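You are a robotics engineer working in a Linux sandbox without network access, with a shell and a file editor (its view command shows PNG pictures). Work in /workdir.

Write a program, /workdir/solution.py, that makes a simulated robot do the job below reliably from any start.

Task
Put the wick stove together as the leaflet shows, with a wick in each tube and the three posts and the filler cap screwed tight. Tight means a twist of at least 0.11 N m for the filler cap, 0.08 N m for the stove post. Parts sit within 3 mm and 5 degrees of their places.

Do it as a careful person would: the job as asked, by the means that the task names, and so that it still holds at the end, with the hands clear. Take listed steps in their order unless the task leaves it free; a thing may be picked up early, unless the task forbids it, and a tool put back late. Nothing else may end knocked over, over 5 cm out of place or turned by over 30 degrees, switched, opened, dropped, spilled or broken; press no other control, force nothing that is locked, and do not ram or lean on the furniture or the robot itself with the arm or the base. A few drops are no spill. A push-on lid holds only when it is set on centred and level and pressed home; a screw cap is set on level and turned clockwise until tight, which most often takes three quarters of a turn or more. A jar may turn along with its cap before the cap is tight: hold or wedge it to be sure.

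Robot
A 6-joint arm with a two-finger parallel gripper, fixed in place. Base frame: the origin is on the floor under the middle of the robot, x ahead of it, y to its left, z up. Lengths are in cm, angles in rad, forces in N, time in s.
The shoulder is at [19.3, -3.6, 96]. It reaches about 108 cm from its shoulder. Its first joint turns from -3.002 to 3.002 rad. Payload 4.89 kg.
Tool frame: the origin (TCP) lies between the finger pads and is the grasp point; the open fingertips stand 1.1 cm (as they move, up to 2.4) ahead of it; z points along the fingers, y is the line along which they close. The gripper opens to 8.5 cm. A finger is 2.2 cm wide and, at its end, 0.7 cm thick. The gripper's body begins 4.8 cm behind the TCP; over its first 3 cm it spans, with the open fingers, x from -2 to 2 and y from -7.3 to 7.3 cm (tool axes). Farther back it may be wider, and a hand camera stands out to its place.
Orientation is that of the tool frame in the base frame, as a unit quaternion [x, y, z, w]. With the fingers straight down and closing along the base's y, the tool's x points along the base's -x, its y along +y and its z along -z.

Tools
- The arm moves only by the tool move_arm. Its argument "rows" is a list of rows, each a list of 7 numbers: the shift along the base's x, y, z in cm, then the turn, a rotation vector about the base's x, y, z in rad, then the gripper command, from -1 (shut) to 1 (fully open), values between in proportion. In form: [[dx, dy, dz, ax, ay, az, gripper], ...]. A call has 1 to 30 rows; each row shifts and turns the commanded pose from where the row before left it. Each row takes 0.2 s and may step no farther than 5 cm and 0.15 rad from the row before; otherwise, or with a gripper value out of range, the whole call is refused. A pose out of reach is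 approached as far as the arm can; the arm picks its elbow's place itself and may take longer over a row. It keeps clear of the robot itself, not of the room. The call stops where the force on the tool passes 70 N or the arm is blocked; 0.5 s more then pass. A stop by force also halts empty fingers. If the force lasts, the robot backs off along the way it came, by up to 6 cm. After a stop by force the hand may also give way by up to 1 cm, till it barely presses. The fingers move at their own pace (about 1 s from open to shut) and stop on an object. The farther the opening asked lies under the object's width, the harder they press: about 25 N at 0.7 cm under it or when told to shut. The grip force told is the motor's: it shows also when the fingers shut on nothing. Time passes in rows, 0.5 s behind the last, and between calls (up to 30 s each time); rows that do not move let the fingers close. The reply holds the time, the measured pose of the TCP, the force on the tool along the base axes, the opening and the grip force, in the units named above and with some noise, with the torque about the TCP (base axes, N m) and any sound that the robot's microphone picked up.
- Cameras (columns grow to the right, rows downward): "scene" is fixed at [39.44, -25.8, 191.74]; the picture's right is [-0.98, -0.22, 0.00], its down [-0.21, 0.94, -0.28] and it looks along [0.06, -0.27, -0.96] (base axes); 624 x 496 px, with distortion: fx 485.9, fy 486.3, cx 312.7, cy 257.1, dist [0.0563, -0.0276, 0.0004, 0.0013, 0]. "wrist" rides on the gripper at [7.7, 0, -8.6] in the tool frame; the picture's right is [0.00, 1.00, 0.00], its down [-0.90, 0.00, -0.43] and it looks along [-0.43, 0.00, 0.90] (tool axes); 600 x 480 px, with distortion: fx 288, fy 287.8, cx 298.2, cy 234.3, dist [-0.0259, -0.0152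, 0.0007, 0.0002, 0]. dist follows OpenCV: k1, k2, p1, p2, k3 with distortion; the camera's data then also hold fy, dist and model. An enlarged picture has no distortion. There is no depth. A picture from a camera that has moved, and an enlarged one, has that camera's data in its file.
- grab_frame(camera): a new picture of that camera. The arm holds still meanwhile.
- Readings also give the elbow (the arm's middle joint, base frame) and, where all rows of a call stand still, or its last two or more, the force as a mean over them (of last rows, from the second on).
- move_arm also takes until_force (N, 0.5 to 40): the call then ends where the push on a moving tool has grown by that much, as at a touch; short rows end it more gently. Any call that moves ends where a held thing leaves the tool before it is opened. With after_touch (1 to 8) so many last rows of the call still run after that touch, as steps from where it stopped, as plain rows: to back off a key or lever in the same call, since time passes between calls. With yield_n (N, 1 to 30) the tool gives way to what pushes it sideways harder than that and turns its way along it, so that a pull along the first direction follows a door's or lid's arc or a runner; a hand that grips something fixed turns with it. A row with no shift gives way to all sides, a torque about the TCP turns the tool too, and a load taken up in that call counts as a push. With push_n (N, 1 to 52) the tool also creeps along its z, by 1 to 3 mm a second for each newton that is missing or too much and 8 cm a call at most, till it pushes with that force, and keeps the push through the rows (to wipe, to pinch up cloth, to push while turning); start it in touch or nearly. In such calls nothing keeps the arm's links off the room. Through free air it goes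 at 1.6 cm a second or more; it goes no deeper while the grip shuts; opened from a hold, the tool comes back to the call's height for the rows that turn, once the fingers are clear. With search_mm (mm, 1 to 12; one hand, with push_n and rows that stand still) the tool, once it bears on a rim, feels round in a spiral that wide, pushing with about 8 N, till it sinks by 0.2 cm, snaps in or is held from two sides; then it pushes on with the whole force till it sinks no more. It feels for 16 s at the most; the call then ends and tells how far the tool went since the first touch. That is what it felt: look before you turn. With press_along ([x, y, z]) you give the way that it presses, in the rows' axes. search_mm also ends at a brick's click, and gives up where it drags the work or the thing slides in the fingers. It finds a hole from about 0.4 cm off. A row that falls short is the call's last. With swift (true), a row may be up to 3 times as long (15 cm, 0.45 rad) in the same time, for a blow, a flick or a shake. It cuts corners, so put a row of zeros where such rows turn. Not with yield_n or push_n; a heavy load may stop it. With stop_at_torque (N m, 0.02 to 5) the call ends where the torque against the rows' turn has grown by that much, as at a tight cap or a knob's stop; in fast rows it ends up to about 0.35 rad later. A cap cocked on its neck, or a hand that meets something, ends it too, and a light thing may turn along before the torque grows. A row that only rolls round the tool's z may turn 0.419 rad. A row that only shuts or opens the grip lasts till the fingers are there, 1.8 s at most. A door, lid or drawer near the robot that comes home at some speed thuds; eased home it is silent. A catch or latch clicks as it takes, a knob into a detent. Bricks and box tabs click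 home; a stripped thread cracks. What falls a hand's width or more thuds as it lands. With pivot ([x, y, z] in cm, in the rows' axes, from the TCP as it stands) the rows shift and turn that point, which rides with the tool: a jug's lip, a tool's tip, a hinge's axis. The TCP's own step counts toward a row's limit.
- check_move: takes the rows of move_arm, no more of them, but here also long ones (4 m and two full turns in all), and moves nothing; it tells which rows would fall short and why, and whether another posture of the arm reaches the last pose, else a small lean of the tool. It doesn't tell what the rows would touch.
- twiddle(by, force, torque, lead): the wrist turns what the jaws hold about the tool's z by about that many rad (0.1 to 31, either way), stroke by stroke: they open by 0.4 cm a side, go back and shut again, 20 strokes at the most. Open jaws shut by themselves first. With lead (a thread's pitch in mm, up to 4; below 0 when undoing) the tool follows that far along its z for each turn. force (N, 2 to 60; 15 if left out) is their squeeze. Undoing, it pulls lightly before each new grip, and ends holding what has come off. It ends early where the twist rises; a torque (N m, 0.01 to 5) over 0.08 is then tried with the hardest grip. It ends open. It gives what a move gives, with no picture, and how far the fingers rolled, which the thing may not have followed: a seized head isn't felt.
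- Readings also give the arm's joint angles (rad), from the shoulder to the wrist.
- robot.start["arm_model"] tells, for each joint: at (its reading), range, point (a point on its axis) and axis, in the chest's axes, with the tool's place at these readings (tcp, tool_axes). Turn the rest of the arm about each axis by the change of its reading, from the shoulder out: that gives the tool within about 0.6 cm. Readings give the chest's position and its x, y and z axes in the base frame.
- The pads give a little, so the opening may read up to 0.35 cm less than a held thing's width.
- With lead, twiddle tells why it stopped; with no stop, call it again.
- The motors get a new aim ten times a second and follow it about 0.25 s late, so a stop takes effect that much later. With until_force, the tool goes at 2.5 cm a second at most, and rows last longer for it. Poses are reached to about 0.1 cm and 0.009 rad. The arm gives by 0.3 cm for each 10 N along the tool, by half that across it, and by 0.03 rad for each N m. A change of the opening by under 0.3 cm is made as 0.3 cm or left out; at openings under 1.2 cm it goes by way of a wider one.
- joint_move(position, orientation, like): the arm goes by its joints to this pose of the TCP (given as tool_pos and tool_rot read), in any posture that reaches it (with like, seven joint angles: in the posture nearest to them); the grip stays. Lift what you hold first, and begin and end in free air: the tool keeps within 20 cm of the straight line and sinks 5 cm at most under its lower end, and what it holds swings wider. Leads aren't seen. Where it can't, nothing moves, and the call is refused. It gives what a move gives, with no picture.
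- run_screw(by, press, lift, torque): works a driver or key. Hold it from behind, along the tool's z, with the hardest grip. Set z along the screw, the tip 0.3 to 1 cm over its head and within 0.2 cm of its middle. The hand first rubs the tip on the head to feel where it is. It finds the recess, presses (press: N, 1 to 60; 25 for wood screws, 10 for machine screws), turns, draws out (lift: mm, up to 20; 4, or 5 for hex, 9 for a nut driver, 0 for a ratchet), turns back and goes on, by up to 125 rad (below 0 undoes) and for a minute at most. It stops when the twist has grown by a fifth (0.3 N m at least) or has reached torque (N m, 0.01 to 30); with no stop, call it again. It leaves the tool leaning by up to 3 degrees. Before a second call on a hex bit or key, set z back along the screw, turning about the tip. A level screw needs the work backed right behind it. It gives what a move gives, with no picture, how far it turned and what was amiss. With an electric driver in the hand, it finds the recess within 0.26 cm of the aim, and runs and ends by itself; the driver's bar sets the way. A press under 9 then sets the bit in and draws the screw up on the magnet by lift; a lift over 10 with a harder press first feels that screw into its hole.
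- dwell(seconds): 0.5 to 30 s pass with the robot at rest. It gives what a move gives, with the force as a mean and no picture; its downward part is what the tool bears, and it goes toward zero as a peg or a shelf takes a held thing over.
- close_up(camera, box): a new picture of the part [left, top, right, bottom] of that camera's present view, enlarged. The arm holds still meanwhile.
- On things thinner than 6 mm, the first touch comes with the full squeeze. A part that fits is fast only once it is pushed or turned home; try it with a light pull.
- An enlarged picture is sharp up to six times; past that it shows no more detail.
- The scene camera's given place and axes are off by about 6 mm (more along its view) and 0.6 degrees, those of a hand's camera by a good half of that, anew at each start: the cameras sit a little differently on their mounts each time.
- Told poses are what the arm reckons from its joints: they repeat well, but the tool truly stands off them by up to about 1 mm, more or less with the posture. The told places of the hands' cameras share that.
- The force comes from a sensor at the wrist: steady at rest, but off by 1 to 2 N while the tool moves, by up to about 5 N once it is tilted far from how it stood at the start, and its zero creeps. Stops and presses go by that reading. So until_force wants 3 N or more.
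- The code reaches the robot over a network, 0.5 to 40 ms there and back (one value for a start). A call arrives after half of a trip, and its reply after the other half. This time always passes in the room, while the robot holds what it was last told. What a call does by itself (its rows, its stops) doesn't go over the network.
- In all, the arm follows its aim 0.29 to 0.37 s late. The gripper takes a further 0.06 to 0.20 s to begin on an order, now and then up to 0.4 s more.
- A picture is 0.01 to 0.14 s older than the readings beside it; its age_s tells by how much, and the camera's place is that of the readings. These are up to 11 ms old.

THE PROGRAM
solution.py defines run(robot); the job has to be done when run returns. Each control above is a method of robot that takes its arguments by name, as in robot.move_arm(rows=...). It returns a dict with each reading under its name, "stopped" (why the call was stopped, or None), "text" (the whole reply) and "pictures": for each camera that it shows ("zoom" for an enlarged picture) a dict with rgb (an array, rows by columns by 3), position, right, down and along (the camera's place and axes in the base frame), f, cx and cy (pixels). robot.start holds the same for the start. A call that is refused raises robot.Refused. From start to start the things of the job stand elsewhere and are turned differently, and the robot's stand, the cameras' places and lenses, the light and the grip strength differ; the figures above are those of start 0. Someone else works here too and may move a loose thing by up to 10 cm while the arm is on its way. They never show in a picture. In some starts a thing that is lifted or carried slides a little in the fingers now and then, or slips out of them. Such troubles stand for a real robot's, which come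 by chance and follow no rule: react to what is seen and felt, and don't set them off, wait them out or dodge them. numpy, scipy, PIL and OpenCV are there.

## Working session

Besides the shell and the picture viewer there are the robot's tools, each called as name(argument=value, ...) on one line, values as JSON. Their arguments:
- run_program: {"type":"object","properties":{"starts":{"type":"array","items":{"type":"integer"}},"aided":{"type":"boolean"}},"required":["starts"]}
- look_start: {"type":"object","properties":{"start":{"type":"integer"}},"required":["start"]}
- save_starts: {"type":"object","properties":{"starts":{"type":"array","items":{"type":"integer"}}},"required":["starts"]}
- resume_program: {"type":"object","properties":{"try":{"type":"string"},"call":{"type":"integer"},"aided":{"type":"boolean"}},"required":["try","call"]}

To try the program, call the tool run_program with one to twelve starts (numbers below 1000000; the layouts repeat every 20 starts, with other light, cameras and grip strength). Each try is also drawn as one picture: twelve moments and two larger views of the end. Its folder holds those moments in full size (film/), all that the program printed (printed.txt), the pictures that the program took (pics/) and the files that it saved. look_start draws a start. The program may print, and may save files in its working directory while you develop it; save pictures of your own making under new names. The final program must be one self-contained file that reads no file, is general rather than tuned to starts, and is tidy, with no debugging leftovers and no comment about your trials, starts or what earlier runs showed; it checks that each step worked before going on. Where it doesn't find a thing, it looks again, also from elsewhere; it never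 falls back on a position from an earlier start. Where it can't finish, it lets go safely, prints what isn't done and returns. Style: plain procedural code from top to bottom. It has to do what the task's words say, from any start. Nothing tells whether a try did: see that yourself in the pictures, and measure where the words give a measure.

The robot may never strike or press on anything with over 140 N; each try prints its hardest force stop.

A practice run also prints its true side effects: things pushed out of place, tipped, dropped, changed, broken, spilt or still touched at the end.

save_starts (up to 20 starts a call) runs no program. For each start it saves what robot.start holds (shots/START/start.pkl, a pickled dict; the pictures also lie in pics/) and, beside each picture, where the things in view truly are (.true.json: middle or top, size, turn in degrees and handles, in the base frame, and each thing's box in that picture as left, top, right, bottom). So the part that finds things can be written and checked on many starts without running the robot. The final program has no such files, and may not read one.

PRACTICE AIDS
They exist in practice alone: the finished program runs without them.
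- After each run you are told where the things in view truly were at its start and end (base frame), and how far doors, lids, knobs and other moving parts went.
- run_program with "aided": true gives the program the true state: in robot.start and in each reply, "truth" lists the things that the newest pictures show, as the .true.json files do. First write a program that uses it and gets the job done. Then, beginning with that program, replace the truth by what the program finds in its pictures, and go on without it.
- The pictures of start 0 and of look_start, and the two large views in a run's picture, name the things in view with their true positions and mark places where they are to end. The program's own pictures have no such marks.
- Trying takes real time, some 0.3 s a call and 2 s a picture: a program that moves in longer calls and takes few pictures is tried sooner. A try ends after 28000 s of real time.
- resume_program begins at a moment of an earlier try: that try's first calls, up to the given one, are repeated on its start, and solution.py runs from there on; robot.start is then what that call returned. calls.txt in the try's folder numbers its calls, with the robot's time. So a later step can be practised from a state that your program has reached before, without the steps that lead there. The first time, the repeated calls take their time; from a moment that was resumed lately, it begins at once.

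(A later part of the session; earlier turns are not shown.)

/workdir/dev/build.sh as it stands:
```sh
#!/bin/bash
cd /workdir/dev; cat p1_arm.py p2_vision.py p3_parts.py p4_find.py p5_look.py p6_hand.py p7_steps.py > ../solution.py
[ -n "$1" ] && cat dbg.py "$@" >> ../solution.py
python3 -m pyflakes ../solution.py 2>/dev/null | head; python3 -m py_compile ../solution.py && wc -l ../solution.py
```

```bash
cd /workdir; cat dev/p4_find.py dev/p5_look.py
```

```text
# ---------------------------------------------------------------- spotting parts from afar

CELL = 0.5


def soft_step(value, low, high):
    return np.clip((value - low) / (high - low), 0, 1)


def colour_masks(view):
    """How much each pixel looks like each colour; most of any view is grey."""
    logs = np.log(cv2.GaussianBlur(view.rgb, (0, 0), 0.8) + 8)
    light = logs.mean(2)
    lit = light > np.percentile(light, 35)
    red, green, blue = np.moveaxis(logs - np.median((logs - light[..., None])[lit], axis=0), 2, 0)
    dim = np.median(light[lit]) - light
    return {
        "green": soft_step(green - red, 0.15, 0.4) * soft_step(green - blue, 0.08, 0.2),
        "red": soft_step(red - green, 0.7, 1.0),
        "yellow": soft_step(green - blue, 0.4, 0.7) * soft_step(red - green, 0.0, 0.1) * soft_step(red - green, 0.7, 0.5),
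        "wood": soft_step(red - green, 0.08, 0.16) * soft_step(red - blue, 0.7, 0.5) * soft_step(dim, 1.2, 0.9),
        "dark": soft_step(dim, 0.35, 0.75) * soft_step(np.abs(red - green), 0.35, 0.2),
        "bare": soft_step(np.ptp([red, green, blue], axis=0), 0.2, 0.12) * soft_step(dim, 0.8, 0.6)
        * soft_step(dim, -0.3, -0.2)}


def annulus(inner, outer, twist=0):
    """A mean over a ring of cells; with a twist of 2 it answers to edges that run round it."""
    count = int(outer / CELL) + 1
    x, y = np.meshgrid(*[np.arange(-count, count + 1) * CELL] * 2)
    band = soft_step(np.hypot(x, y), inner - CELL, inner) * soft_step(np.hypot(x, y), outer + CELL, outer)
    return band * np.exp(1j * twist * np.arctan2(y, x)) / band.sum()


def spot(views, thing, table, middle, span):
    """The likeliest places of a part within span of middle, best first."""
    offsets = np.arange(-span - 14, span + 14.01, CELL)
    x, y = np.meshgrid(middle[0] + offsets, middle[1] + offsets)
    score = np.zeros(x.shape)
    for kind, height, inner, outer, weight in thing.marks:
        points = np.dstack([x, y, np.full(x.shape, table + height)])
        total, count = np.zeros(x.shape), np.zeros(x.shape)
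        for view in views:
            view.masks = view.masks or colour_masks(view)
            pixels = project(view, points)
            free = sample(view.free, pixels)
            if kind == "edge":
                flat = np.log(sample(cv2.GaussianBlur(view.rgb, (0, 0), 0.8), pixels) + 8)
                field = edge_field(*(cv2.Sobel(flat, -1, *order) / 8 for order in ((1, 0), (0, 1))), 0.1)
                kernel = annulus(inner, outer, 2)
                total += cv2.filter2D(field[..., 0] * free, -1, kernel.real)
                total += cv2.filter2D(field[..., 1] * free, -1, kernel.imag)
            else:
                total += cv2.filter2D(sample(view.masks[kind], pixels) * free, -1, annulus(inner, outer).real)
            count += cv2.filter2D(free, -1, annulus(inner, outer).real)
        score += weight * total / np.maximum(count, 0.7)
    score[np.hypot(x - middle[0], y - middle[1]) > span] = -1
    places = []
    for _ in range(4):
        best = np.unravel_index(score.argmax(), score.shape)
        places.append((np.array([x[best], y[best], table]), score[best]))
        score[np.hypot(x - x[best], y - y[best]) < thing.radius + 2] = -1
    return places


# ---------------------------------------------------------------- what stands where
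# A piece stands on the bench (on is None), on another piece, or is held by the arm.

USUAL_BENCH_HEIGHT = 73.0

bench = SimpleNamespace(height=USUAL_BENCH_HEIGHT, middle=None, pieces=[], overviews=[], tank=None)


def add_piece(its_kind, on=None, pose=None):
    bench.pieces.append(SimpleNamespace(kind=its_kind, on=on, pose=pose))
    return bench.pieces[-1]


def is_known(piece):
    return piece.pose is not None and (piece.on is None or is_known(piece.on))


def pose_of(piece):
    return piece.pose if piece.on is None else chain(pose_of(piece.on), piece.pose)


def put(piece, pose, on):
    piece.on, piece.pose = on, pose if on is None else chain(invert(pose_of(on)), pose)


def riders(piece):
    return [other for other in bench.pieces if other.on is piece]


def others(piece):
    return [other for other in bench.pieces
            if other is not piece and other.on is not piece and is_known(other)]


def loaded_form(piece, exact):
    """The shape of a piece with what stands on it; if exact, without the edges of parts that have play."""
    def moved(barrels, place):
        return [barrel(b.radius, b.low + place[0][2], b.high + place[0][2], b.bore, carry(place, b.at))
                for b in barrels if b.round]

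    form = piece.kind.form
    solids, edges, flanks = list(form.solids), [form.edges], list(form.flanks)
    for rider in riders(piece):
        place, form = rider.pose, rider.kind.form
        solids += moved(form.solids, place)
        if rider.kind in SNUG or not exact:
            flanks += moved(form.flanks, place)
            edges.append(np.hstack([carry(place, form.edges[:, :3]), form.edges[:, 3:] @ place[1].T]))
    return shape(solids, edges, flanks)


def bounds(piece, margin):
    """Points round a piece and what stands on it."""
    points = [carry(pose_of(piece), hoop(piece.kind.radius + margin, z)[:, :3])
              for z in (-margin / 2, piece.kind.height + margin / 2)]
    return np.vstack(points + [bounds(rider, margin) for rider in riders(piece)])


# ---------------------------------------------------------------- looking


def look(around=None):
    """A picture from the hand's camera, enlarged to the given points if there are any."""
    size = np.array(arm.optics.rgb.shape[1::-1])
    if around is None:
        view = make_view(arm.robot.grab_frame(camera="wrist")["pictures"]["wrist"])
    else:
        arm.optics.pose = chain(chain(arm.pose, arm.mount), arm.lens)
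        pixels = np.clip(project(arm.optics, around), 0, size)
        half = size / 2 * np.clip(np.max(np.ptp(pixels, axis=0) / size), 1 / 6, 0.99)
        middle = np.clip((pixels.min(0) + pixels.max(0)) / 2, half, size - 1 - half)
        box = [float(x) for x in (*(middle - half), *(middle + half))]
        view = make_view(arm.robot.close_up(camera="wrist", box=box)["pictures"]["zoom"])
    arm.pose, view.read = chain(view.told, invert(arm.mount)), read_pose(arm.reply)
    arm.bias = (arm.bias[0] + 0.3 * (arm.pose[0] - view.read[0] - arm.bias[0]),
                turn(0.3 * turn_between(arm.bias[1] @ view.read[1], arm.pose[1])) @ arm.bias[1])
    view.pose, view.hand = chain(view.told, arm.lens), (arm.pose, hand_solids(arm.reply["width"]))
    if around is None:
        coarse = np.dstack(np.meshgrid(*[np.arange(2, length, 4.0) for length in size]))
        rays = np.dstack([(coarse - view.centre) / view.focal, np.ones(coarse.shape[:2])])
        covered = hidden(carry(arm.mount, 40 * rays.reshape(-1, 3)), arm.mount[0], view.hand[1])
        covered = cv2.dilate(covered.reshape(coarse.shape[:2]).astype(np.float32), np.ones((5, 5)))
        view.free = cv2.resize(1 - covered, tuple(size))
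    return view


def prepare(views, piece, place, exact=False):
    """Tells the views what may hide a piece at that place, and gives its shape."""
    near = [(pose_of(other), other.kind.form.solids) for other in others(piece)
            if flat_distance(pose_of(other)[0], place) < 25]
    for view in views:
        view.blockers = [view.hand] + near
    return loaded_form(piece, exact)


def fit_standing(piece, views, pose, slack, swing=0.0):
    """Fits a piece that stands on the bench within slack of a pose, turned by swing at most."""
    form, step = prepare(views, piece, pose[0]), np.clip(slack / 6, 0.1, 0.3)
    swing = min(swing, piece.kind.period / 2)
    angles = np.linspace(-swing, swing, 2 * int(swing * piece.kind.radius / (1.5 * step)) + 1)
    poses = [(pose[0], spin(angle - angles.mean()) @ pose[1]) for angle in angles]
    pose = sweep(views, form, poses, grid(step, slack * ray(0), slack * ray(np.pi / 2)), step)
    return refine(views, form, pose, (0.3, 0.3, 0, 0, 0, 0.05 * bool(piece.kind.period)))


def identify(piece, views, middle, span):
    """Looks for a piece in wide views within span of middle, and notes where it is."""
    piece.on = piece.pose = None
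    fits = []
    for place, score in spot(views, piece.kind, bench.height, middle, span):
        taken = any(other.on is None and flat_distance(other.pose[0], place) < 0.6 * other.kind.radius
                    and other.kind is not RING for other in others(piece))
        showing = [view for view in views if sample(view.free, project(view, place[None, None]))[0, 0] > 0.5]
        if score > 0.3 and showing and not taken:
            pose, quality = fit_standing(piece, showing, (place, np.eye(3)), 2.0, np.pi)
            fits.append((score + quality, quality, pose))
    if fits and max(fit[0] for fit in fits) > 0.9:
        piece.pose = max(fits, key=lambda fit: fit[0])[2]
    return piece.pose is not None


def sight(piece):
    """Measures a piece on the bench from where the hand is, also if it has been moved nearby."""
    for _ in range(2):
        pose, quality = fit_standing(piece, [look(bounds(piece, 1.2))], piece.pose, 0.9, 0.08)
        if quality > 0.45:
            piece.pose = pose
            return True
        if not identify(piece, [look()], piece.pose[0], 14):
            break
    return False


def look_around(swings, distance):
    """Wide views of the bench from high up, at these bearings from the middle of the work."""
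    views, out = [], bench.middle - BASE_AXIS
    for swing in swings:
        heading = bearing(out) + swing
        place = BASE_AXIS + np.clip(np.hypot(*out[:2]) - 4, 52, 68) * distance * ray(heading)
        if not riders(arm):
            arm.grip = 1.0
        travel(within_reach((place, hand_turn(heading, 0.1)), bench.height + 46))
        views.append(look())
    return views


def search(piece):
    """Looks for a piece from one set of viewpoints after the other."""
    for swings, distance in (((0.4, 0, -0.4), 1.0), ((-0.7, -0.2, 0.25, 0.7), 1.12), ((1.2, 0.1, -1.2), 0.8)):
        if identify(piece, look_around(swings, distance), bench.middle, 70):
            return
    raise Trouble(f"the {piece.kind.name} is not to be seen")


def viewpoint(point, distance, roll, lean=0.0):
    """The pose of the hand whose camera has the point straight ahead."""
    rotation = hand_turn(arm_heading(point) + roll, lean)
    return point - rotation @ (arm.mount[0] + distance * arm.mount[1][:, 2]), rotation


def calibrate():
    """Looks at the tank from all sides to learn how the camera sits and how high the bench is."""
    tank, views = bench.tank, []
    for distance, roll, lean in ((32, 0.3, -0.4), (23, 1.9, 0), (32, 1.0, 0.25), (22, 0.2, 0),
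                                 (24, -0.6, 0.4), (23, -1.8, 0), (30, -1.2, -0.4), (21, -0.2, -0.25)):
        hand = viewpoint(tank.pose[0] + BOSS_TOP * UP, distance, roll, lean)
        if reachable(hand):
            move(hand) if views else travel(hand)
            settle(hand)
            view = look(bounds(tank, 0.5))
            pose, _ = fit_standing(tank, [view], tank.pose, 1.0)
            view.tank, quality = refine([view], TANK.form, pose, (1, 1, 1, 0.01, 0.01, 0.05))
            if quality > 0.7 and all(flat_distance(view.tank[0], v.tank[0]) < 1.6 for v in views):
                views.append(view)
            else:
                return False
    if len(views) < 5:
        return False
    matches = [match_edges(view, TANK.form, view.tank, 2.5) for view in views]

    def misses(values):
        pose = (views[0].tank[0] + values[6:9], spin(values[9]) @ tank.pose[1])
        found = []
        for view, (local, pixels, normals, _) in zip(views, matches):
            view.pose = chain(view.told, (values[:3], turn(values[3:6])))
            found.append(((project(view, carry(pose, local)) - pixels) * normals).sum(1))
        return np.concatenate(found)

    values, weights = np.zeros(10), np.concatenate([match[3] for match in matches])
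    for scale in (50, 5, 1.5):
        values = solve(misses, weights, values, np.array([0.4] * 3 + [0.008] * 3 + [2, 2, 2, 0.1]), scale)
    if np.median(np.abs(misses(values))) > 1.0:
        return False
    arm.lens = (values[:3], turn(values[3:6]))
    tank.pose = (views[0].tank[0] + values[6:9], spin(values[9]) @ tank.pose[1])
    bench.height = tank.pose[0][2]
    offsets = np.linalg.lstsq(np.vstack([np.hstack([view.read[1], np.eye(3)]) for view in views]),
                              np.concatenate([view.told[0] - view.read[0] for view in views]), rcond=None)[0]
    turns = Rotation.from_matrix([view.read[1].T @ view.told[1] for view in views])
    arm.mount, arm.bias = (offsets[:3], turns.mean().as_matrix()), (offsets[3:], np.eye(3))
    take_reply(arm.reply)
    return True


def survey(robot):
    """Finds the tank, calibrates on it, and notes where the other things lie."""
    scene = make_view(robot.start["pictures"]["scene"])
    eye, along = scene.pose[0], scene.pose[1][:, 2]
    bench.middle = eye + along * (bench.height - eye[2]) / along[2]
    place, score = spot([scene], TANK, bench.height, bench.middle, 60)[0]
    if score > 0.6:
        bench.middle = place
    bench.overviews = look_around((0.5, 0, -0.5), 1.0)
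    identify(bench.tank, bench.overviews, bench.middle, 70)
    for attempt in range(4):
        if attempt or not is_known(bench.tank):
            search(bench.tank)
        if calibrate():
            break
    else:
        raise Trouble("the tank could not be measured")
    bench.middle = bench.tank.pose[0]
    for view in bench.overviews:
        view.pose = chain(view.told, arm.lens)
        view.bare = cv2.erode(view.masks["bare"] * view.free, np.ones((9, 9)))
    for piece in bench.pieces:
        if piece.on is None and piece is not bench.tank:
            identify(piece, bench.overviews, bench.middle, 65)
```

```bash
cd /workdir; cat dev/p6_hand.py dev/p7_steps.py
```

```text
# ---------------------------------------------------------------- getting about

HOVER = 7.0


def within_reach(pose, height):
    """The pose at that height, drawn in toward the robot as far as its reach asks."""
    place = np.array([*pose[0][:2], height])
    inward = -ray(bearing(place - BASE_AXIS))
    for pull in range(40):
        if reachable((place + pull * inward, pose[1])):
            return place + pull * inward, pose[1]
    return place, pose[1]


def travel(goal):
    """Goes up, over whatever stands on the way, and down to the goal."""
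    held = riders(arm)
    height = bench.height + 30
    if held:
        path = np.linspace(pose_of(held[0])[0], chain(goal, held[0].pose)[0], 20)
        tops = [bounds(other, 0)[:, 2].max() for other in others(held[0])
                if flat_distance(path, pose_of(other)[0]).min() < other.kind.radius + held[0].kind.radius + 8]
        height = max(tops + [bench.height + 11]) + 3.5 + arm.pose[0][2] - bounds(held[0], 0)[:, 2].min()
    rise, fall = ([within_reach(end, z) for z in np.arange(height, end[0][2] + 0.5, -4.0)]
                  for end in (arm.pose, goal))
    if rise and move(*rise[::-1]) or move(*fall[:1] or [goal]) or fall and move(*fall[1:], goal):
        raise Trouble("the arm met something on its way")
    if np.linalg.norm(arm.pose[0] - goal[0]) > 1.0:
        move(goal)


def hand_points(hand, opening):
    """Points on the fingers, palm, camera and wrist, and the room that each takes up."""
    half, tip = opening / 2, tip_length(opening)
    corners = [(1.1, half + 0.7, tip), (1.1, half + 1.3, tip - 0.7), (1.1, half + 1.3, tip - 2.2),
               (1.6, half + 2.2, tip - 3.8), (2, half + 3.4, -4.8), (2, half + 3.4, -7.8), (3, 3, -5.5), (4, 4, -11)]
    points = [(a * x, b * y, z) for x, y, z in corners for a in (-1, 0, 1) for b in (-1, 1)]
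    points += [(x, y, z) for x in (5.5, 8, 10.5) for y in (-2.5, 0, 2.5) for z in (-7, -11)]
    outer, inner, side = wrist_points(hand)
    housings = [outer, inner, inner - 0.5 * SIDE_OFFSET * side, inner - SIDE_OFFSET * side]
    return np.vstack([carry(hand, points), housings]), np.r_[np.zeros(len(points)), [7.0] * len(housings)]


def crowding(hands, opening, piece, room):
    """For each pose of the hand: a cost for having less than that room round it."""
    points = np.array([hand_points(hand, opening)[0] for hand in hands])
    gaps = np.full(points.shape[:2], np.inf)
    for other in others(piece):
        local = carry(invert(pose_of(other)), points)
        gaps = np.minimum(gaps, distances(local, other.kind.form.solids))
    gaps -= hand_points(hands[0], opening)[1]
    bare = np.max([sample(view.bare, project(view, points)) for view in bench.overviews], axis=0)
    return 9 * np.clip(1 - gaps.min(1) / room, 0, None) ** 2 + 8 * (1 - bare).mean(1)


# ---------------------------------------------------------------- picking up


def plan_grasp(piece):
    """The grasp with most room and least lean, as the pose of the hand."""
    grip, pose = piece.kind.grip, pose_of(piece)
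    if piece.kind is RING:
        headings = [(bearing(pose[1][:, 0]) + fin - side * np.pi / 2, side) for fin in FINS for side in (-1, 1)]
    else:
        headings = [(bearing(pose[0] - BASE_AXIS) + k * np.pi / 12, side)
                    for k in range(-9, 10) for side in ((-1, 1) if grip.aside else (0,))]
    hands, costs = [], []
    for heading, side in headings:
        for lean in np.arange(0, 0.8, 0.1):
            rotation = hand_turn(heading, lean)
            tips = pose[0] + side * grip.aside * rotation[:, 1] + (grip.tips + 1.1 * np.sin(lean)) * UP
            tips += 0.5 * np.sin(lean) * ray(heading)
            hand = (tips - tip_length(grip.width) * rotation[:, 2], rotation)
            if reachable(hand) and reachable(shifted(hand, HOVER * UP)):
                hands.append(hand)
                costs.append(4 * lean + 0.3 * abs(roll_of(hand) - 0.2) ** 2)
                break
    if not hands:
        raise Trouble(f"the {piece.kind.name} is out of reach")
    return hands[np.argmin(costs + crowding(hands, grip.opening, piece, 1.5))]


def pad_point(piece):
    """The middle of the patch by which the piece is held."""
    return carry(arm.pose, (tip_length(piece.kind.grip.width) - 0.7) * UP)


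def check_hold(piece, fresh=False):
    """Measures how the piece sits in the fingers; tells whether it is there at all.

    Just after the grip its depth in them is known; later it is likeliest to slide along them.
    """
    view, axes, pivot = look(bounds(piece, 1.2)), arm.pose[1], pad_point(piece)
    pose, spreads = pose_of(piece), (0.1, 0.03, 0.015) if fresh else (0.025, 0.02, 0.06)
    form, spreads = prepare([view], piece, pose[0]), (*spreads, 0.01, 0.02, 0.02)
    found, quality = refine([view], form, pose, spreads, axes, 6.0, pivot)
    for angles, across in (([0.0], 0.05), (np.arange(-0.4, 0.41, 0.02), 0.6)):
        if quality < 0.7:
            swings = [turn(angle * axes[:, 1]) for angle in angles]
            poses = [(pivot + swing @ (pose[0] - pivot), swing @ pose[1]) for swing in swings]
            shifts = grid(0.1, across * axes[:, 0], 0.1 * axes[:, 1], 1.1 * UP) - 0.7 * UP
            slid = refine([view], form, sweep([view], form, poses, shifts, 0.1), spreads, axes, 6.0, pivot)
            if slid[1] > quality + 0.1:
                found, quality = slid
    if quality > 0.35:
        put(piece, found, arm)
    return quality > 0.35


def require_hold(piece, fresh=False):
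    if not check_hold(piece, fresh):
        raise Trouble(f"the {piece.kind.name} has left the fingers")


def reach_round(piece):
    """Brings the open fingers round the piece, wherever it stands by then."""
    stand = piece.on or piece
    for _ in range(6):
        if not is_known(stand):
            search(stand)
        grasp, before = plan_grasp(piece), pose_of(piece)
        arm.grip = 2 * piece.kind.grip.opening / FULL_OPENING - 1
        travel(shifted(grasp, HOVER * UP))
        if not sight(stand) or flat_distance(before[0], pose_of(piece)[0]) > 2.0:
            continue
        grasp = chain(pose_of(piece), chain(invert(before), grasp))
        move(shifted(grasp, 0.6 * HOVER * UP))
        if not move(grasp, step=0.5, until_force=6):
            return settle(grasp)
        move(shifted(arm.pose, HOVER * UP))
    raise Trouble(f"the fingers cannot get round the {piece.kind.name}")


def lift_out(piece):
    """Lifts what the fingers have shut on, unless that takes more force than it weighs."""
    start = arm.pose
    if move(shifted(start, 4 * UP), step=0.5, until_force=8) and arm.pose[0][2] < start[0][2] + 1.5:
        move(start, step=0.5)
        return False
    piece.on, piece.pose = arm, chain(invert(start), pose_of(piece))
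    piece.pose[0][1] = np.sign(piece.pose[0][1]) * piece.kind.grip.aside
    require_hold(piece, fresh=True)
    return True


def pick_up(piece):
    grip = piece.kind.grip
    for _ in range(4):
        reach_round(piece)
        if abs(set_opening(0) - grip.width) < 0.45 and lift_out(piece):
            return
        set_opening(grip.opening)
        move(shifted(arm.pose, HOVER * UP))
    raise Trouble(f"the {piece.kind.name} could not be picked up")


# ---------------------------------------------------------------- setting down
# A seat is the pose that a piece is to have on the tank, in the tank's frame.


def hand_for(piece, seat, lift=0.0):
    """The pose of the hand that has the piece that far above its seat."""
    return shifted(chain(chain(bench.tank.pose, seat), invert(piece.pose)), lift * UP)


def gap_under(piece, seat):
    return (pose_of(piece)[0] - carry(bench.tank.pose, seat[0]))[2]


def best_turn(piece, seat):
    """The seat, turned to the one of its like positions that suits the hand and its camera best."""
    step = piece.kind.period or np.pi / 12
    seats = [(seat[0], spin(angle) @ seat[1]) for angle in np.arange(0, 2 * np.pi - 0.01, step)]
    seats = [s for s in seats if reachable(hand_for(piece, s)) and reachable(hand_for(piece, s, 12))]
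    if not seats:
        raise Trouble("the tank is out of reach")
    hands, solids = [hand_for(piece, s) for s in seats], loaded_form(bench.tank, True).solids
    foot = carry(seat, hoop(piece.kind.radius, 2.0)[:, :3])
    costs = [0.3 * abs(roll_of(hand) - 0.2) ** 2
             + 5 * hidden(foot, carry(invert(bench.tank.pose), carry(hand, arm.mount[0])), solids).mean()
             for hand in hands]
    return seats[np.argmin(costs + crowding(hands, piece.kind.grip.width + 0.8, piece, 0.6))]


def track_tank(around=None):
    """Measures the tank by what is fast on it; tells whether it stands about where it stood."""
    tank = bench.tank
    view = look(bounds(tank, 0) if around is None else around)
    for exact in (True, False):
        form = prepare([view], tank, tank.pose[0], exact)
        pose, quality = refine([view], form, tank.pose, (0.1, 0.1, 0.02, 0, 0, 0.005), reach=7.0)
        if quality > 0.42 and len(outline(view, form, pose)[0]) > 40:
            if exact or flat_distance(pose[0], tank.pose[0]) > 0.2:
                tank.pose = pose
            return True
    return False


def line_up(piece, seat, lift):
    """Brings the piece to hang that far above its seat; fails if the tank is not where it was."""
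    for _ in range(3):
        move(hand_for(piece, seat, lift), step=1.5)
        require_hold(piece)
        around = carry(chain(bench.tank.pose, seat), hoop(piece.kind.radius + 4, 1)[:, :3])
        if not track_tank(around if piece.kind is WICK else None):
            return False
        if np.linalg.norm(hand_for(piece, seat, lift)[0] - arm.pose[0]) < 0.2:
            break
    return True


def bring(piece, seat):
    """Carries the piece over its seat, clear of the stove, and gives the seat as turned for the hand."""
    for _ in range(4):
        if not is_known(bench.tank):
            search(bench.tank)
        seat = best_turn(piece, seat)
        lift = bounds(bench.tank, 0)[:, 2].max() - bench.height - seat[0][2] + 2.0
        travel(hand_for(piece, seat, lift))
        if line_up(piece, seat, lift):
            return seat
        if not sight(bench.tank):
            bench.tank.pose = None
    raise Trouble("the tank could not be measured")


def sink(piece, seat, entry, attempt):
    """Lowers the piece straight down till it bears; later attempts aim a little to one side."""
    aside = 0.15 * (attempt > 1) * ray(attempt * np.pi / 2)
    move(shifted(hand_for(piece, seat, entry + 0.3), aside), step=0.5)
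    for _ in range(2):
        move(shifted(hand_for(piece, seat, -0.3), aside), step=0.1 if entry < 2 else 0.15, until_force=4)
        if gap_under(piece, seat) < 0.2:
            break


def slip_in(piece, seat, entry, attempt):
    """Sets a sleeve inside a rim: dips one edge in, draws that against the rim, and levels it."""
    middle, rotation = chain(bench.tank.pose, seat)
    side = ray(bearing(arm.pose[0] - middle) + attempt * 0.75 * np.pi)
    back, beyond = (0.3, 0.45) if piece.kind is JACKET else (0.12, 0.3)

    def hand(tilt, out, edge):
        place = middle + out * side + (edge + tilt * piece.kind.radius) * UP
        return chain((place, turn(tilt * np.cross(UP, side)) @ rotation), invert(piece.pose))

    move(hand(0.08, -back, entry + 0.4), step=0.5)
    move(hand(0.08, -back, 0.2), step=0.1, until_force=4)
    move(hand(0.08, beyond, 0.2), step=0.1, until_force=5)
    move(*[hand(tilt, beyond, 0.2) for tilt in np.linspace(0.07, 0, 8)], until_force=4)
    move(hand(0, beyond / 2, -0.3), step=0.1, until_force=4)
    if gap_under(piece, seat) < 0.2:
        move(hand(0, 0, 0.1), step=0.1)


def lower(piece, seat, entry, rest):
    """Lowers the piece until it is no more than rest above its seat; its entry begins that far above."""
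    for attempt in range(6):
        if not line_up(piece, seat, entry + 0.7):
            raise Trouble("the tank has moved")
        (slip_in if piece.kind in (MIDDLE, JACKET) else sink)(piece, seat, entry, attempt)
        if gap_under(piece, seat) < rest and track_tank():
            return
        move(shifted(arm.pose, (entry + 0.7 - gap_under(piece, seat)) * UP), step=0.3)
    raise Trouble(f"the {piece.kind.name} does not go into its place")


def let_go(piece):
    put(piece, pose_of(piece), bench.tank)
    set_opening(max(piece.kind.grip.width + 0.8, 1.4))


def screw_tight(piece, seat, lead, torque):
    """Stands the hand upright over the thread and turns the piece till the twist reaches torque."""
    grip, rolled = piece.kind.grip, 0.0
    height = gap_under(piece, seat) + grip.tips + tip_length(grip.width)
    upright = (carry(bench.tank.pose, seat[0]) + height * UP, hand_turn(heading_of(arm.pose[1])))
    if move(upright, step=0.3, until_force=6):
        return False
    settle(upright)
    for _ in range(4):
        reply = take_reply(arm.robot.twiddle(by=20.0, force=20, torque=torque, lead=lead))
        rolled += abs(reply["fingers rolled"])
        arm.grip = 2 * reply["width"] / FULL_OPENING - 1
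        if reply["stopped"]:
            break
    return "torque asked for" in (arm.reply["stopped"] or "") and rolled > np.pi


def unscrew(piece, lead):
    """Takes a piece off its thread again."""
    reach_round(piece)
    reply = take_reply(arm.robot.twiddle(by=-26.0, force=20, torque=0.3, lead=-lead))
    arm.grip = -1.0
    if abs(set_opening(0) - piece.kind.grip.width) > 0.45 or not lift_out(piece):
        set_opening(piece.kind.grip.opening)
        move(shifted(arm.pose, HOVER * UP))
        raise Trouble(f"the {piece.kind.name} does not come off its thread")


def sits_right(piece, seat):
    """Looks at a piece that has been let go, and tells whether it is in its seat."""
    tank, snug = bench.tank, piece.kind in SNUG
    for rise in (4.0, 2.5):
        move(shifted(arm.pose, rise * UP), step=1.0)
        move(shifted(arm.pose, rise * UP))
        left, piece.pose = piece.pose, seat
        track_tank()
        view, fits = look(bounds(piece, 1.0)), []
        form = prepare([view], piece, pose_of(piece)[0])
        for start in (seat, (seat[0] + (left[0] - seat[0]) * UP, seat[1]) if snug else left):
            pose, spreads = chain(tank.pose, start), (0.1, 0.1, 0.1, 0.02, 0.02, 0.01)
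            if snug:
                pose = refine([view], form, pose, (0, 0, 0.2, 0, 0, 0))[0]
                spreads = (0.02, 0.02, 0, 0.01, 0.01, 0)
            fits.append(refine([view], form, pose, spreads))
        pose, quality = max(fits, key=lambda fit: fit[1])
        put(piece, pose, tank)
        if quality > 0.45 and np.linalg.norm(piece.pose[0] - seat[0]) < 0.3 and tilt_of(pose) < 0.035:
            if snug:
                piece.pose = seat
            return True
    return False


# ---------------------------------------------------------------- the job


def lay_out():
    """Makes the pieces, and the leaflet's steps as (piece, seat, entry, thread).

    Entry: how far above its seat a piece first meets the stove. Thread: its lead and the twist to reach.
    """
    bench.tank = add_piece(TANK)
    cap, spreader, jacket, ring, plate, middle, narrow, wick_block, post_block = (
        add_piece(k) for k in (CAP, SPREADER, JACKET, RING, PLATE, MIDDLE, NARROW, WICK_BLOCK, POST_BLOCK))
    level, floor = np.eye(3), BOSS_TOP + PLATE_FLOOR
    steps = [(cap, (NECK + WASHER_TOP * UP, level), 1.1, (3.0, 0.17)),
             (plate, (BOSS_TOP * UP, spin(np.pi / 8)), 1.2, None)]
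    for slot, tube in zip(WICK_SLOTS, TUBES):
        steps.append((add_piece(WICK, wick_block, (slot, level)), (tube + TANK_TOP * UP, level), 3.2, None))
    steps += [(narrow, (floor * UP, level), 0.75, None),
              (spreader, ((floor + NARROW.height - 0.8) * UP, level), 0.8, None),
              (middle, (floor * UP, level), 0.5, None),
              (jacket, (floor * UP, level), 0.5, None)]
    for slot, stud in zip(POST_SLOTS, STUDS):
        steps.append((add_piece(POST, post_block, (slot, level)), (stud + WASHER_TOP * UP, level), 1.2, (1.0, 0.125)))
    return steps + [(ring, ((WASHER_TOP + SHOULDER) * UP, level), 1.3, None)]


def wake(robot):
    arm.robot, arm.optics = robot, make_view(robot.start["pictures"]["wrist"])
    take_reply(robot.start)
    arm.mount = chain(invert(arm.pose), arm.optics.told)


def recover(piece):
    """Looks for a piece that is not in the fingers after all."""
    last = pose_of(piece)[0]
    piece.on = piece.pose = None
    arm.grip = 1.0
    travel(within_reach(viewpoint(last * (1, 1, 0) + bench.height * UP, 36, 0.2), bench.height + 30))
    if not piece.kind.marks or not identify(piece, [look()], last, 20):
        raise Abort(f"the {piece.kind.name} has been dropped")


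def install(piece, seat, entry, thread):
    """Fetches a piece and fits it, over again if it doesn't end up right."""
    for _ in range(4):
        try:
            if thread and piece.on is bench.tank:
                unscrew(piece, thread[0])
            elif piece.on is not arm:
                pick_up(piece)
            turned = bring(piece, seat)
            lower(piece, turned, entry, entry - 0.3 if thread else 0.22)
            let_go(piece)
            tight = not thread or screw_tight(piece, turned, *thread)
            if sits_right(piece, turned) and tight:
                return
            reason = Trouble(f"the {piece.kind.name} does not sit right")
        except Trouble as trouble:
            reason = trouble
            if piece.on is arm and not check_hold(piece):
                recover(piece)
    raise reason


def run(robot):
    steps = lay_out()
    wake(robot)
    try:
        survey(robot)
        while steps:
            install(*steps[0])
            steps.pop(0)
    except (Trouble, robot.Refused) as trouble:
        print(f"Stopped: {trouble}. Not done: {', '.join(step[0].kind.name for step in steps)}.")
    move(within_reach(arm.pose, bench.height + 42))
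```

```bash
cd /workdir; cat dev/dbg.py dev/e11.py dev/sm.py dev/ed.py dev/pic.py dev/mt.py
```

```text
# ======== development harness
import pickle,os,time,sys,traceback
np.set_printoptions(suppress=True,precision=3,linewidth=200)
D=SimpleNamespace(n=0,log=open('log.txt','w'),k=0,pics=True,t0=time.time(),last=None)
def note(*a):
    print(f'[{D.n}]',*a,file=D.log,flush=True)
class Proxy:
    def __init__(s,r): s.r=r; s.start=r.start; s.Refused=r.Refused
    def __getattr__(s,name):
        def f(**k):
            D.n+=1; r=getattr(s.r,name)(**k)
            if r.get('truth'): D.truth=r['truth']
            if name not in('grab_frame','close_up'):
                kk={a:b for a,b in k.items() if a!='rows'}
                if kk or r['stopped'] or 'heard' in r['text'] or 'sound' in r['text']:
                    t=r['text']; extra=[l for l in t.split('\n') if not l.startswith(('clock','tool_','ft_','wrist_','width','finger_','joint','elbow','chest'))]
                    note(' ',name,kk,len(k.get('rows',[])),'z %.2f'%r['tool_pos'][2],'F',r['ft_force'],'T',r['wrist_torque'],'w',r['width'],' '.join(extra)[:400])
            return r
        return f
def overlay(v,form,pose,label):
    im=(v.rgb[...,::-1]*1.25).clip(0,255).astype(np.uint8).copy()
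    P,_=outline(v,form,pose)
    if len(P):
        for u in project(v,carry(pose,P)): cv2.circle(im,tuple(int(x) for x in np.round(u*16)),14,(255,0,255),-1,cv2.LINE_AA,4)
    cv2.putText(im,label,(5,20),0,.65,(0,255,255),2); return im
_prepare=prepare
def prepare(views,piece,place,exact=False):
    D.last=piece; return _prepare(views,piece,place,exact)
_refine=refine
def refine(views,form,pose,spreads,axes=np.eye(3),reach=5.0,pivot=None):
    p,q=_refine(views,form,pose,spreads,axes,reach,pivot); who=sys._getframe(1).f_code.co_name; D.k+=1
    name=D.last.kind.name if D.last else ''
    note(f'  fit#{D.k} {who} {name} q={q:.2f} n={sum(len(outline(v,form,p)[0]) for v in views)}',p[0],'d',axes.T@(p[0]-pose[0]),axes.T@turn_between(pose[1],p[1]),'tilt %.3f'%tilt_of(p))
    if D.pics:
        os.makedirs('fits',exist_ok=True); cv2.imwrite(f'fits/{D.k:03d}.jpg',overlay(views[0],form,p,f'{D.k} [{D.n}] {who} {name} {q:.2f}'))
    return p,q
KINDS={k.name:k for k in (TANK,CAP,PLATE,WICK,NARROW,SPREADER,MIDDLE,JACKET,POST,RING,WICK_BLOCK,POST_BLOCK)}
def save_state(tag,extra=None):
    idx=lambda o:None if o is None else 'arm' if o is arm else [i for i,p in enumerate(bench.pieces) if p is o][0]
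    P=[{**vars(p),'kind':p.kind.name,'on':idx(p.on)} for p in bench.pieces]
    if not os.path.exists('over.pkl'): pickle.dump([SimpleNamespace(**{k:(np.zeros((480,600,1),bool) if k=='rgb' else x) for k,x in vars(v).items() if k in('rgb','pose','told','focal','centre','dist','bare')}) for v in bench.overviews],open('over.pkl','wb'))
    o=arm.optics; o=SimpleNamespace(rgb=np.zeros((480,600,1),bool),focal=o.focal,centre=o.centre,dist=o.dist,pose=o.pose)
    pickle.dump(dict(P=P,n=D.n,bench={k:v for k,v in vars(bench).items() if k not in('pieces','overviews','tank')},arm={**{k:v for k,v in vars(arm).items() if k not in('robot','optics','reply')},'optics':o,'reply':{k:v for k,v in arm.reply.items() if k!='pictures'}},extra=extra),open(f'state_{tag}.pkl','wb'))
    note('STATE',tag,'call',D.n,'t %.0f'%arm.reply['clock'],'real %.0f'%(time.time()-D.t0))
def load_state(robot,run_,tag):
    S=pickle.load(open(f'/workdir/runs/{run_}/state_{tag}.pkl','rb'))
    bench.overviews=pickle.load(open(f'/workdir/runs/{run_}/over.pkl','rb')); vars(bench).update(S['bench']); vars(arm).update(S['arm']); arm.robot=robot
    bench.pieces[:]=[SimpleNamespace(**{**p,'kind':KINDS[p['kind']]}) for p in S['P']]
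    for p in bench.pieces: p.on=None if p.on is None else arm if p.on=='arm' else bench.pieces[p.on]
    bench.tank=bench.pieces[0]; D.n=S['n']
    return S['extra']
def truth(name):
    look(); take_reply(arm.robot.dwell(seconds=.5))
    return [(t['centre'],t['foot_top_z'],t['tilt'],t['yaw']) for t in getattr(D,'truth',[]) if name in t['name']]

class Abort(Exception): pass
def of_kind(k): return [p for p in bench.pieces if p.kind is k]
_Trouble=Trouble
def _tinit(s,*a):
    Exception.__init__(s,*a); note('TROUBLE',*a); print(f'[{D.n}]',*a)
Trouble.__init__=_tinit
_install=install
def install(piece,seat,entry,thread):
    i=[k for k,p in enumerate(bench.pieces) if p is piece][0]; save_state(f's{i}')
    note('STEP',i,piece.kind.name); _install(piece,seat,entry,thread)
def wrapnote(name,f):
    g=globals()[name]
    def h(*a,**k):
        r=g(*a,**k); note(name.upper(),*f(r,*a)); return r
    globals()[name]=h
for nm in('sink','slip_in'): wrapnote(nm,lambda r,p,s,e,a:(p.kind.name,'attempt',a,'gap %.2f'%gap_under(p,s),'off',(pose_of(p)[0]-carry(bench.tank.pose,s[0]))[:2]))
wrapnote('sits_right',lambda r,p,s:(p.kind.name,r,p.pose[0]-s[0]))
wrapnote('screw_tight',lambda r,p,*a:(p.kind.name,r))
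wrapnote('plan_grasp',lambda r,p:(p.kind.name,r[0],'lean %.2f roll %.2f'%(np.arccos(min(1,-r[1][2,2])),roll_of(r))))
wrapnote('identify',lambda r,p,*a:(p.kind.name,r and p.pose[0]))
_run=run
def run(robot):
    robot=Proxy(robot)
    try: _run(robot)
    except Abort as e: print('ABORT',e); look(); robot.grab_frame(camera='scene')
    finally: note('END t %.0f'%arm.reply['clock'],'real %.0f'%(time.time()-D.t0))
def resume(robot,run_,tag):
    """goes on from the step saved as tag"""
    robot=Proxy(robot); steps=lay_out(); idx=[[k for k,p in enumerate(bench.pieces) if p is s[0]][0] for s in steps]
    load_state(robot,run_,tag); first=idx.index(int(tag[1:]))
    return [(bench.pieces[i],*s[1:]) for i,s in list(zip(idx,steps))[first:]]
def run(robot):
    robot=Proxy(robot); arm.robot=robot; take_reply(robot.start); arm.grip=2*arm.reply['width']/8.5-1
    post=arm.pose[0][2]>90
    def yaws():
        p=arm.pose; move(shifted(p,7*UP),step=1.5); r=arm.robot.grab_frame(camera='wrist'); move(p,step=1); settle(p)
        return [x['yaw'] for x in r['truth'] if ('post' in x['name'] and x['centre'][2]>85 if post else 'cap' in x['name']) or 'tank' in x['name']]
    print(yaws())
    for by,t in ((.6,.125),(.6,.125),(.6,.16),(.6,.2),(.6,.3),(.6,.45)) if post else ((.6,.17),(.6,.17),(.6,.22),(.6,.3),(.6,.45)):
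        r=take_reply(robot.twiddle(by=by,force=20,torque=t,lead=1 if post else 3)); arm.grip=2*arm.reply['width']/8.5-1
        print(t,r['fingers rolled'],r['strokes'],(r['stopped'] or '')[:50],r.get('sound'),r.get('heard'),yaws())
    print(r['text'])
import sys,glob,re
import numpy as np
for d in sorted(glob.glob(f'/workdir/runs/{sys.argv[1]}*')):
    L=open(d+'/log.txt').read().split('\n'); print('==',d.split('/')[-1],[l for l in L if 'END' in l])
    tw=[];ins=[];low=[]
    for l in L:
        n=l.split(']')[0][1:]
        if 'twiddle' in l: tw.append(re.search(r'rolled: (\S+)',l).group(1)[:5]+('T' if 'torque asked' in l else 'S' if 'stopped' in l else ''))
        m=re.search(r'(SINK|SLIP_IN) (.*) attempt (\d) gap (\S+)',l)
        if m and (m.group(3)!='0' or 'wick' not in l): ins.append(f"{m.group(2).split()[-1][:4]}{m.group(3)}:{m.group(4)}")
        m=re.search(r'fit#(\d+) (\S+) (.*) q=(\S+) n=(\d+) (\[.*?\]) d (\[.*?\]) (\[.*?\])',l)
        if m and m.group(2) in('check_hold','track_tank'):
            dd=np.array(m.group(7)[1:-1].split(),float); rr=np.array(m.group(8)[1:-1].split(),float)
            if float(m.group(4))<.55 or abs(dd).max()>.2 or abs(rr).max()>.03: low.append(f"[{n}]#{m.group(1)} {m.group(2)[:5]} {m.group(3)} q{m.group(4)} n{m.group(5)} d{np.round(dd,2)} r{np.round(rr,2)}")
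        elif 'TROUBLE' in l or 'SITS_RIGHT' in l and 'False' in l or re.search('heard|sound|passed its limit|left the|blocked',l): low.append(l[:330] if 'move_arm' in l else l[:120])
        elif 'IDENTIFY' in l and int(n)>45 or 'PLAN_GRASP' in l and 'lean 0.00' not in l: low.append(l[:100])
    print(' twiddle',*tw); print(' ins',*ins)
    if len(sys.argv)>2: print('\n'.join('  '+x for x in low[:int(sys.argv[2])]))
def sub(f,a,b):
    s=open(f).read(); assert s.count(a)==1,(f,s.count(a),a); open(f,'w').write(s.replace(a,b))
def fn(f,name,new):
    """replace a top-level def"""
    import re
    s=open(f).read(); m=re.search(r'^def '+name+r'\(.*?(?=^\S|\Z)',s,re.S|re.M) 
    i=s.index('def '+name+'(') if s.startswith('def '+name+'(') else s.index('\ndef '+name+'(')+1
    m=re.compile(r'\n\n\n(?=\S)|\n*\Z').search(s,i)
    open(f,'w').write(s[:i]+new.strip('\n')+s[m.start():] if new.strip() else s[:i]+s[m.end():])
import glob,re
def pic(run,call):
    calls=[int(l.split()[0]) for l in open(f'/workdir/runs/{run}/calls.txt') if re.search('close_up|grab_frame',l)]
    F=[f for f in sorted(glob.glob(f'/workdir/runs/{run}/pics/*.png'),key=lambda f:int(f.split('/')[-1].split('_')[0])) if '/000_' not in f]
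    return F[calls.index(call)] if len(F)==len(calls) else (len(F),len(calls))
import cv2,numpy as np,sys
def mont(ims,name,cols=3,size=(600,480)):
    ims=[cv2.resize(i,size,interpolation=cv2.INTER_AREA) for i in ims]
    while len(ims)%cols: ims.append(ims[0]*0)
    cv2.imwrite(f'/workdir/view/{name}.png',np.vstack([np.hstack(ims[i:i+cols]) for i in range(0,len(ims),cols)]))
if __name__=='__main__':
    mont([cv2.imread(f) for f in sys.argv[3:]],sys.argv[1],int(sys.argv[2]))
```

```bash
cd /workdir; dev/build.sh e11.py; sed -n 84,92p runs/025_start1/calls.txt | cut -c1-200; ls runs | tail -30
```

```text
1368 ../solution.py
84 112.8 s move_arm
85 113.7 s move_arm
86 114.5 s move_arm
87 115.4 s move_arm
88 167.7 s twiddle
89 169.3 s move_arm
90 170.2 s move_arm
91 170.2 s close_up
92 170.3 s close_up
009_start18
009_start7
010_start2
011_start2
012_start2
013_start2
014_start2
015_start2
016_start2
017_start2
018_start2
019_start2
020_start2
021_start2
022_start2
023_start2
024_start0
024_start1
024_start3
025_start0
025_start1
025_start3
026_start10
026_start15
026_start4
026_start5
027_start10
028_start10
029_start5
030_start5
```

View /workdir/start0/pics/000_scene.png

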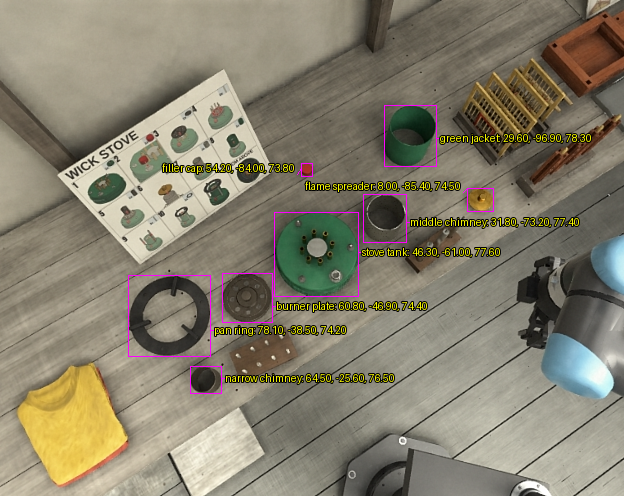

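resume_program(try="025_start1", call=88, aided=true)

```text
start 1: the program ran to its end; ended at 252 s after 26 calls; force stops 0; side effects: none; picture: runs/031_start1/film.png
truly, at the start (base frame, cm): stove tank middle [58.4, -54.0, 77.6], turned -136.0 degrees; burner plate middle [76.8, -42.1, 74.4], turned -136.0 degrees; stiff wick middle [69.4, -26.6, 76.3], turned -132.0 degrees; stiff wick middle [67.0, -29.3, 76.3], turned -132.0 degrees; stiff wick middle [64.6, -32.0, 76.3], turned -132.0 degrees; stiff wick middle [62.1, -34.6, 76.3], turned -132.0 degrees; stiff wick middle [72.2, -29.2, 76.3], turned -132.0 degrees; stiff wick middle [69.8, -31.8, 76.3], turned -132.0 degrees; stiff wick middle [67.4, -34.5, 76.3], turned -132.0 degrees; stiff wick middle [65.0, -37.2, 76.3], turned -132.0 degrees; narrow chimney middle [77.5, -18.1, 76.5], turned 171.0 degrees; middle chimney middle [48.9, -71.6, 77.4], turned -141.0 degrees; green jacket middle [71.0, -81.5, 78.3], turned 85.0 degrees; flame spreader middle [26.6, -76.0, 74.5], turned -77.0 degrees; pan ring middle [93.0, -30.3, 74.2], turned -119.0 degrees; filler cap middle [34.3, -55.9, 73.8], turned 76.0 degrees
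truly, at the end (base frame, cm): stove tank middle [58.4, -54.0, 77.6], turned -136.0 degrees; burner plate middle [76.8, -42.1, 74.4], turned -136.0 degrees; stiff wick middle [69.4, -26.6, 76.3], turned -132.0 degrees; stiff wick middle [67.0, -29.3, 76.3], turned -132.0 degrees; stiff wick middle [64.6, -32.0, 76.3], turned -132.0 degrees; stiff wick middle [62.1, -34.6, 76.3], turned -132.0 degrees; stiff wick middle [72.2, -29.2, 76.3], turned -132.0 degrees; stiff wick middle [69.8, -31.8, 76.3], turned -132.0 degrees; stiff wick middle [67.4, -34.5, 76.3], turned -132.0 degrees; stiff wick middle [65.0, -37.2, 76.3], turned -132.0 degrees; narrow chimney middle [77.5, -18.1, 76.5], turned 171.0 degrees; middle chimney middle [48.9, -71.6, 77.4], turned -141.0 degrees; green jacket middle [71.0, -81.5, 78.3], turned 85.0 degrees; flame spreader middle [26.6, -76.0, 74.5], turned -77.0 degrees; pan ring middle [93.0, -30.3, 74.2], turned -119.0 degrees; filler cap middle [52.8, -48.2, 80.1], turned 161.0 degrees
[-136.0, 161.0]
0.17 0.0 2 the twist at the wrist rose to the torque asked fo None None [-136.0, 165.0]
0.17 0.0 2 the twist at the wrist rose to the torque asked fo None None [-136.0, 164.0]
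0.22 0.105 2 the twist at the wrist rose to the torque asked fo None None [-136.0, 161.0]
0.3 0.0 2 the twist at the wrist rose to the torque asked fo None None [-136.0, 161.0]
0.45 0.593 1  None None [-136.0, 161.0]
clock: 248.2
tool_pos: [52.95, -48.31, 82.21]
tool_rot: [0.982, -0.191, 0.005, -0.004]
ft_force: [0.0, 0.1, -0.6]
mean force: [0.22, 0.09, -0.71]
wrist_torque: [-0.03, -0.01, 0.01]
width: 4.44
finger_force: 0.0
joint angles: [-1.005, 0.627, 0.0, 1.602, 2.231, 1.559, 2.52]
elbow: [20.0, -20.7, 130.4]
chest position: [0.02, 0.0, 96.02]
chest axes: [[1.0, 0.0, 0.0], [0.0, 1.0, 0.0], [0.0, 0.0, 1.0]]
fingers rolled: 0.593
strokes: 1
```

```bash
cd /workdir; grep -n "STEP 4" runs/026_start4/log.txt; awk '/STEP 4 /{f=1} f' runs/026_start4/log.txt | cut -c1-420 | head -30; tail -22 runs/026_start4/calls.txt | cut -c1-150; nproc; free -g
```

```text
421:[541] STEP 4 pan ring
[541] STEP 4 pan ring
[541] PLAN_GRASP pan ring [ 84.786 -29.664  75.575] lean 0.00 roll 1.53
[545]   fit#246 fit_standing pan ring q=0.90 n=464 [ 90.934 -33.502  72.876] d [-0.041 -0.01   0.   ] [ 0.     0.    -0.002] tilt 0.000
[547]   move_arm {'until_force': 6} 9 z 75.71 F [0.8, -1.0, -0.2] T [0.16, 0.12, 0.0] w 6.8 
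[549]   move_arm {'until_force': 8} 9 z 79.60 F [0.5, -1.0, -0.7] T [0.14, 0.06, 0.0] w 3.95 stopped in row 9: the held thing left the tool; the commanded pose is now the measured one
[550]   fit#247 check_hold pan ring q=0.11 n=251 [ 90.906 -33.552  76.83 ] d [ 0.044  0.009 -0.023] [ 0.003 -0.014  0.008] tilt 0.015
[550]   fit#248 check_hold pan ring q=0.15 n=296 [ 90.821 -33.526  75.229] d [ 0.017 -0.006 -0.021] [ 0.003 -0.002  0.001] tilt 0.005
[550]   fit#249 check_hold pan ring q=0.37 n=321 [ 90.8   -33.621  75.02 ] d [ 0.006 -0.039  0.025] [-0.004  0.001  0.007] tilt 0.220
[556]   fit#250 check_hold pan ring q=0.17 n=355 [ 55.655 -55.77   96.003] d [-0.152  0.006  0.028] [-0.003 -0.012 -0.016] tilt 0.011
[556]   fit#251 check_hold pan ring q=0.20 n=348 [ 55.806 -55.701  96.236] d [0.033 0.006 0.025] [-0.005  0.018 -0.003] tilt 0.019
[556]   fit#252 check_hold pan ring q=0.18 n=358 [ 54.646 -55.603  96.219] d [-0.005  0.014  0.027] [-0.005  0.006 -0.002] tilt 0.213
[556] TROUBLE the pan ring has left the fingers
[557]   fit#253 check_hold pan ring q=0.16 n=356 [ 55.688 -55.767  96.037] d [-0.108 -0.002  0.004] [ 0.    -0.009 -0.011] tilt 0.007
[557]   fit#254 check_hold pan ring q=0.20 n=347 [ 55.776 -55.681  96.257] d [ 0.012 -0.005  0.001] [ 0.001  0.009 -0.003] tilt 0.011
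[557]   fit#255 check_hold pan ring q=0.19 n=358 [ 54.645 -55.595  96.209] d [-0.003  0.009  0.04 ] [-0.004  0.006 -0.002] tilt 0.213
[560]   fit#256 fit_standing pan ring q=0.38 n=57 [ 60.954 -66.506  72.876] d [-0.836 -0.214  0.   ] [0.    0.    0.018] tilt 0.000
[560] IDENTIFY pan ring False
[562] END t 994 real 1225
541 955.0 s close_up
542 956.8 s move_arm
543 960.9 s move_arm
544 962.6 s move_arm
545 962.6 s close_up
546 963.6 s move_arm
547 966.1 s move_arm
548 968.3 s move_arm
549 970.6 s move_arm
550 970.6 s close_up
551 973.6 s move_arm
552 980.3 s move_arm
553 981.5 s move_arm
554 982.4 s move_arm
555 983.3 s move_arm
556 983.3 s close_up
557 985.4 s close_up
558 989.3 s move_arm
559 993.8 s move_arm
560 993.8 s grab_frame
561 994.4 s grab_frame
562 994.4 s grab_frame
2
               total        used        free      shared  buff/cache   available
Mem:               3           0           3           0           0           3
Swap:              0           0           0
```

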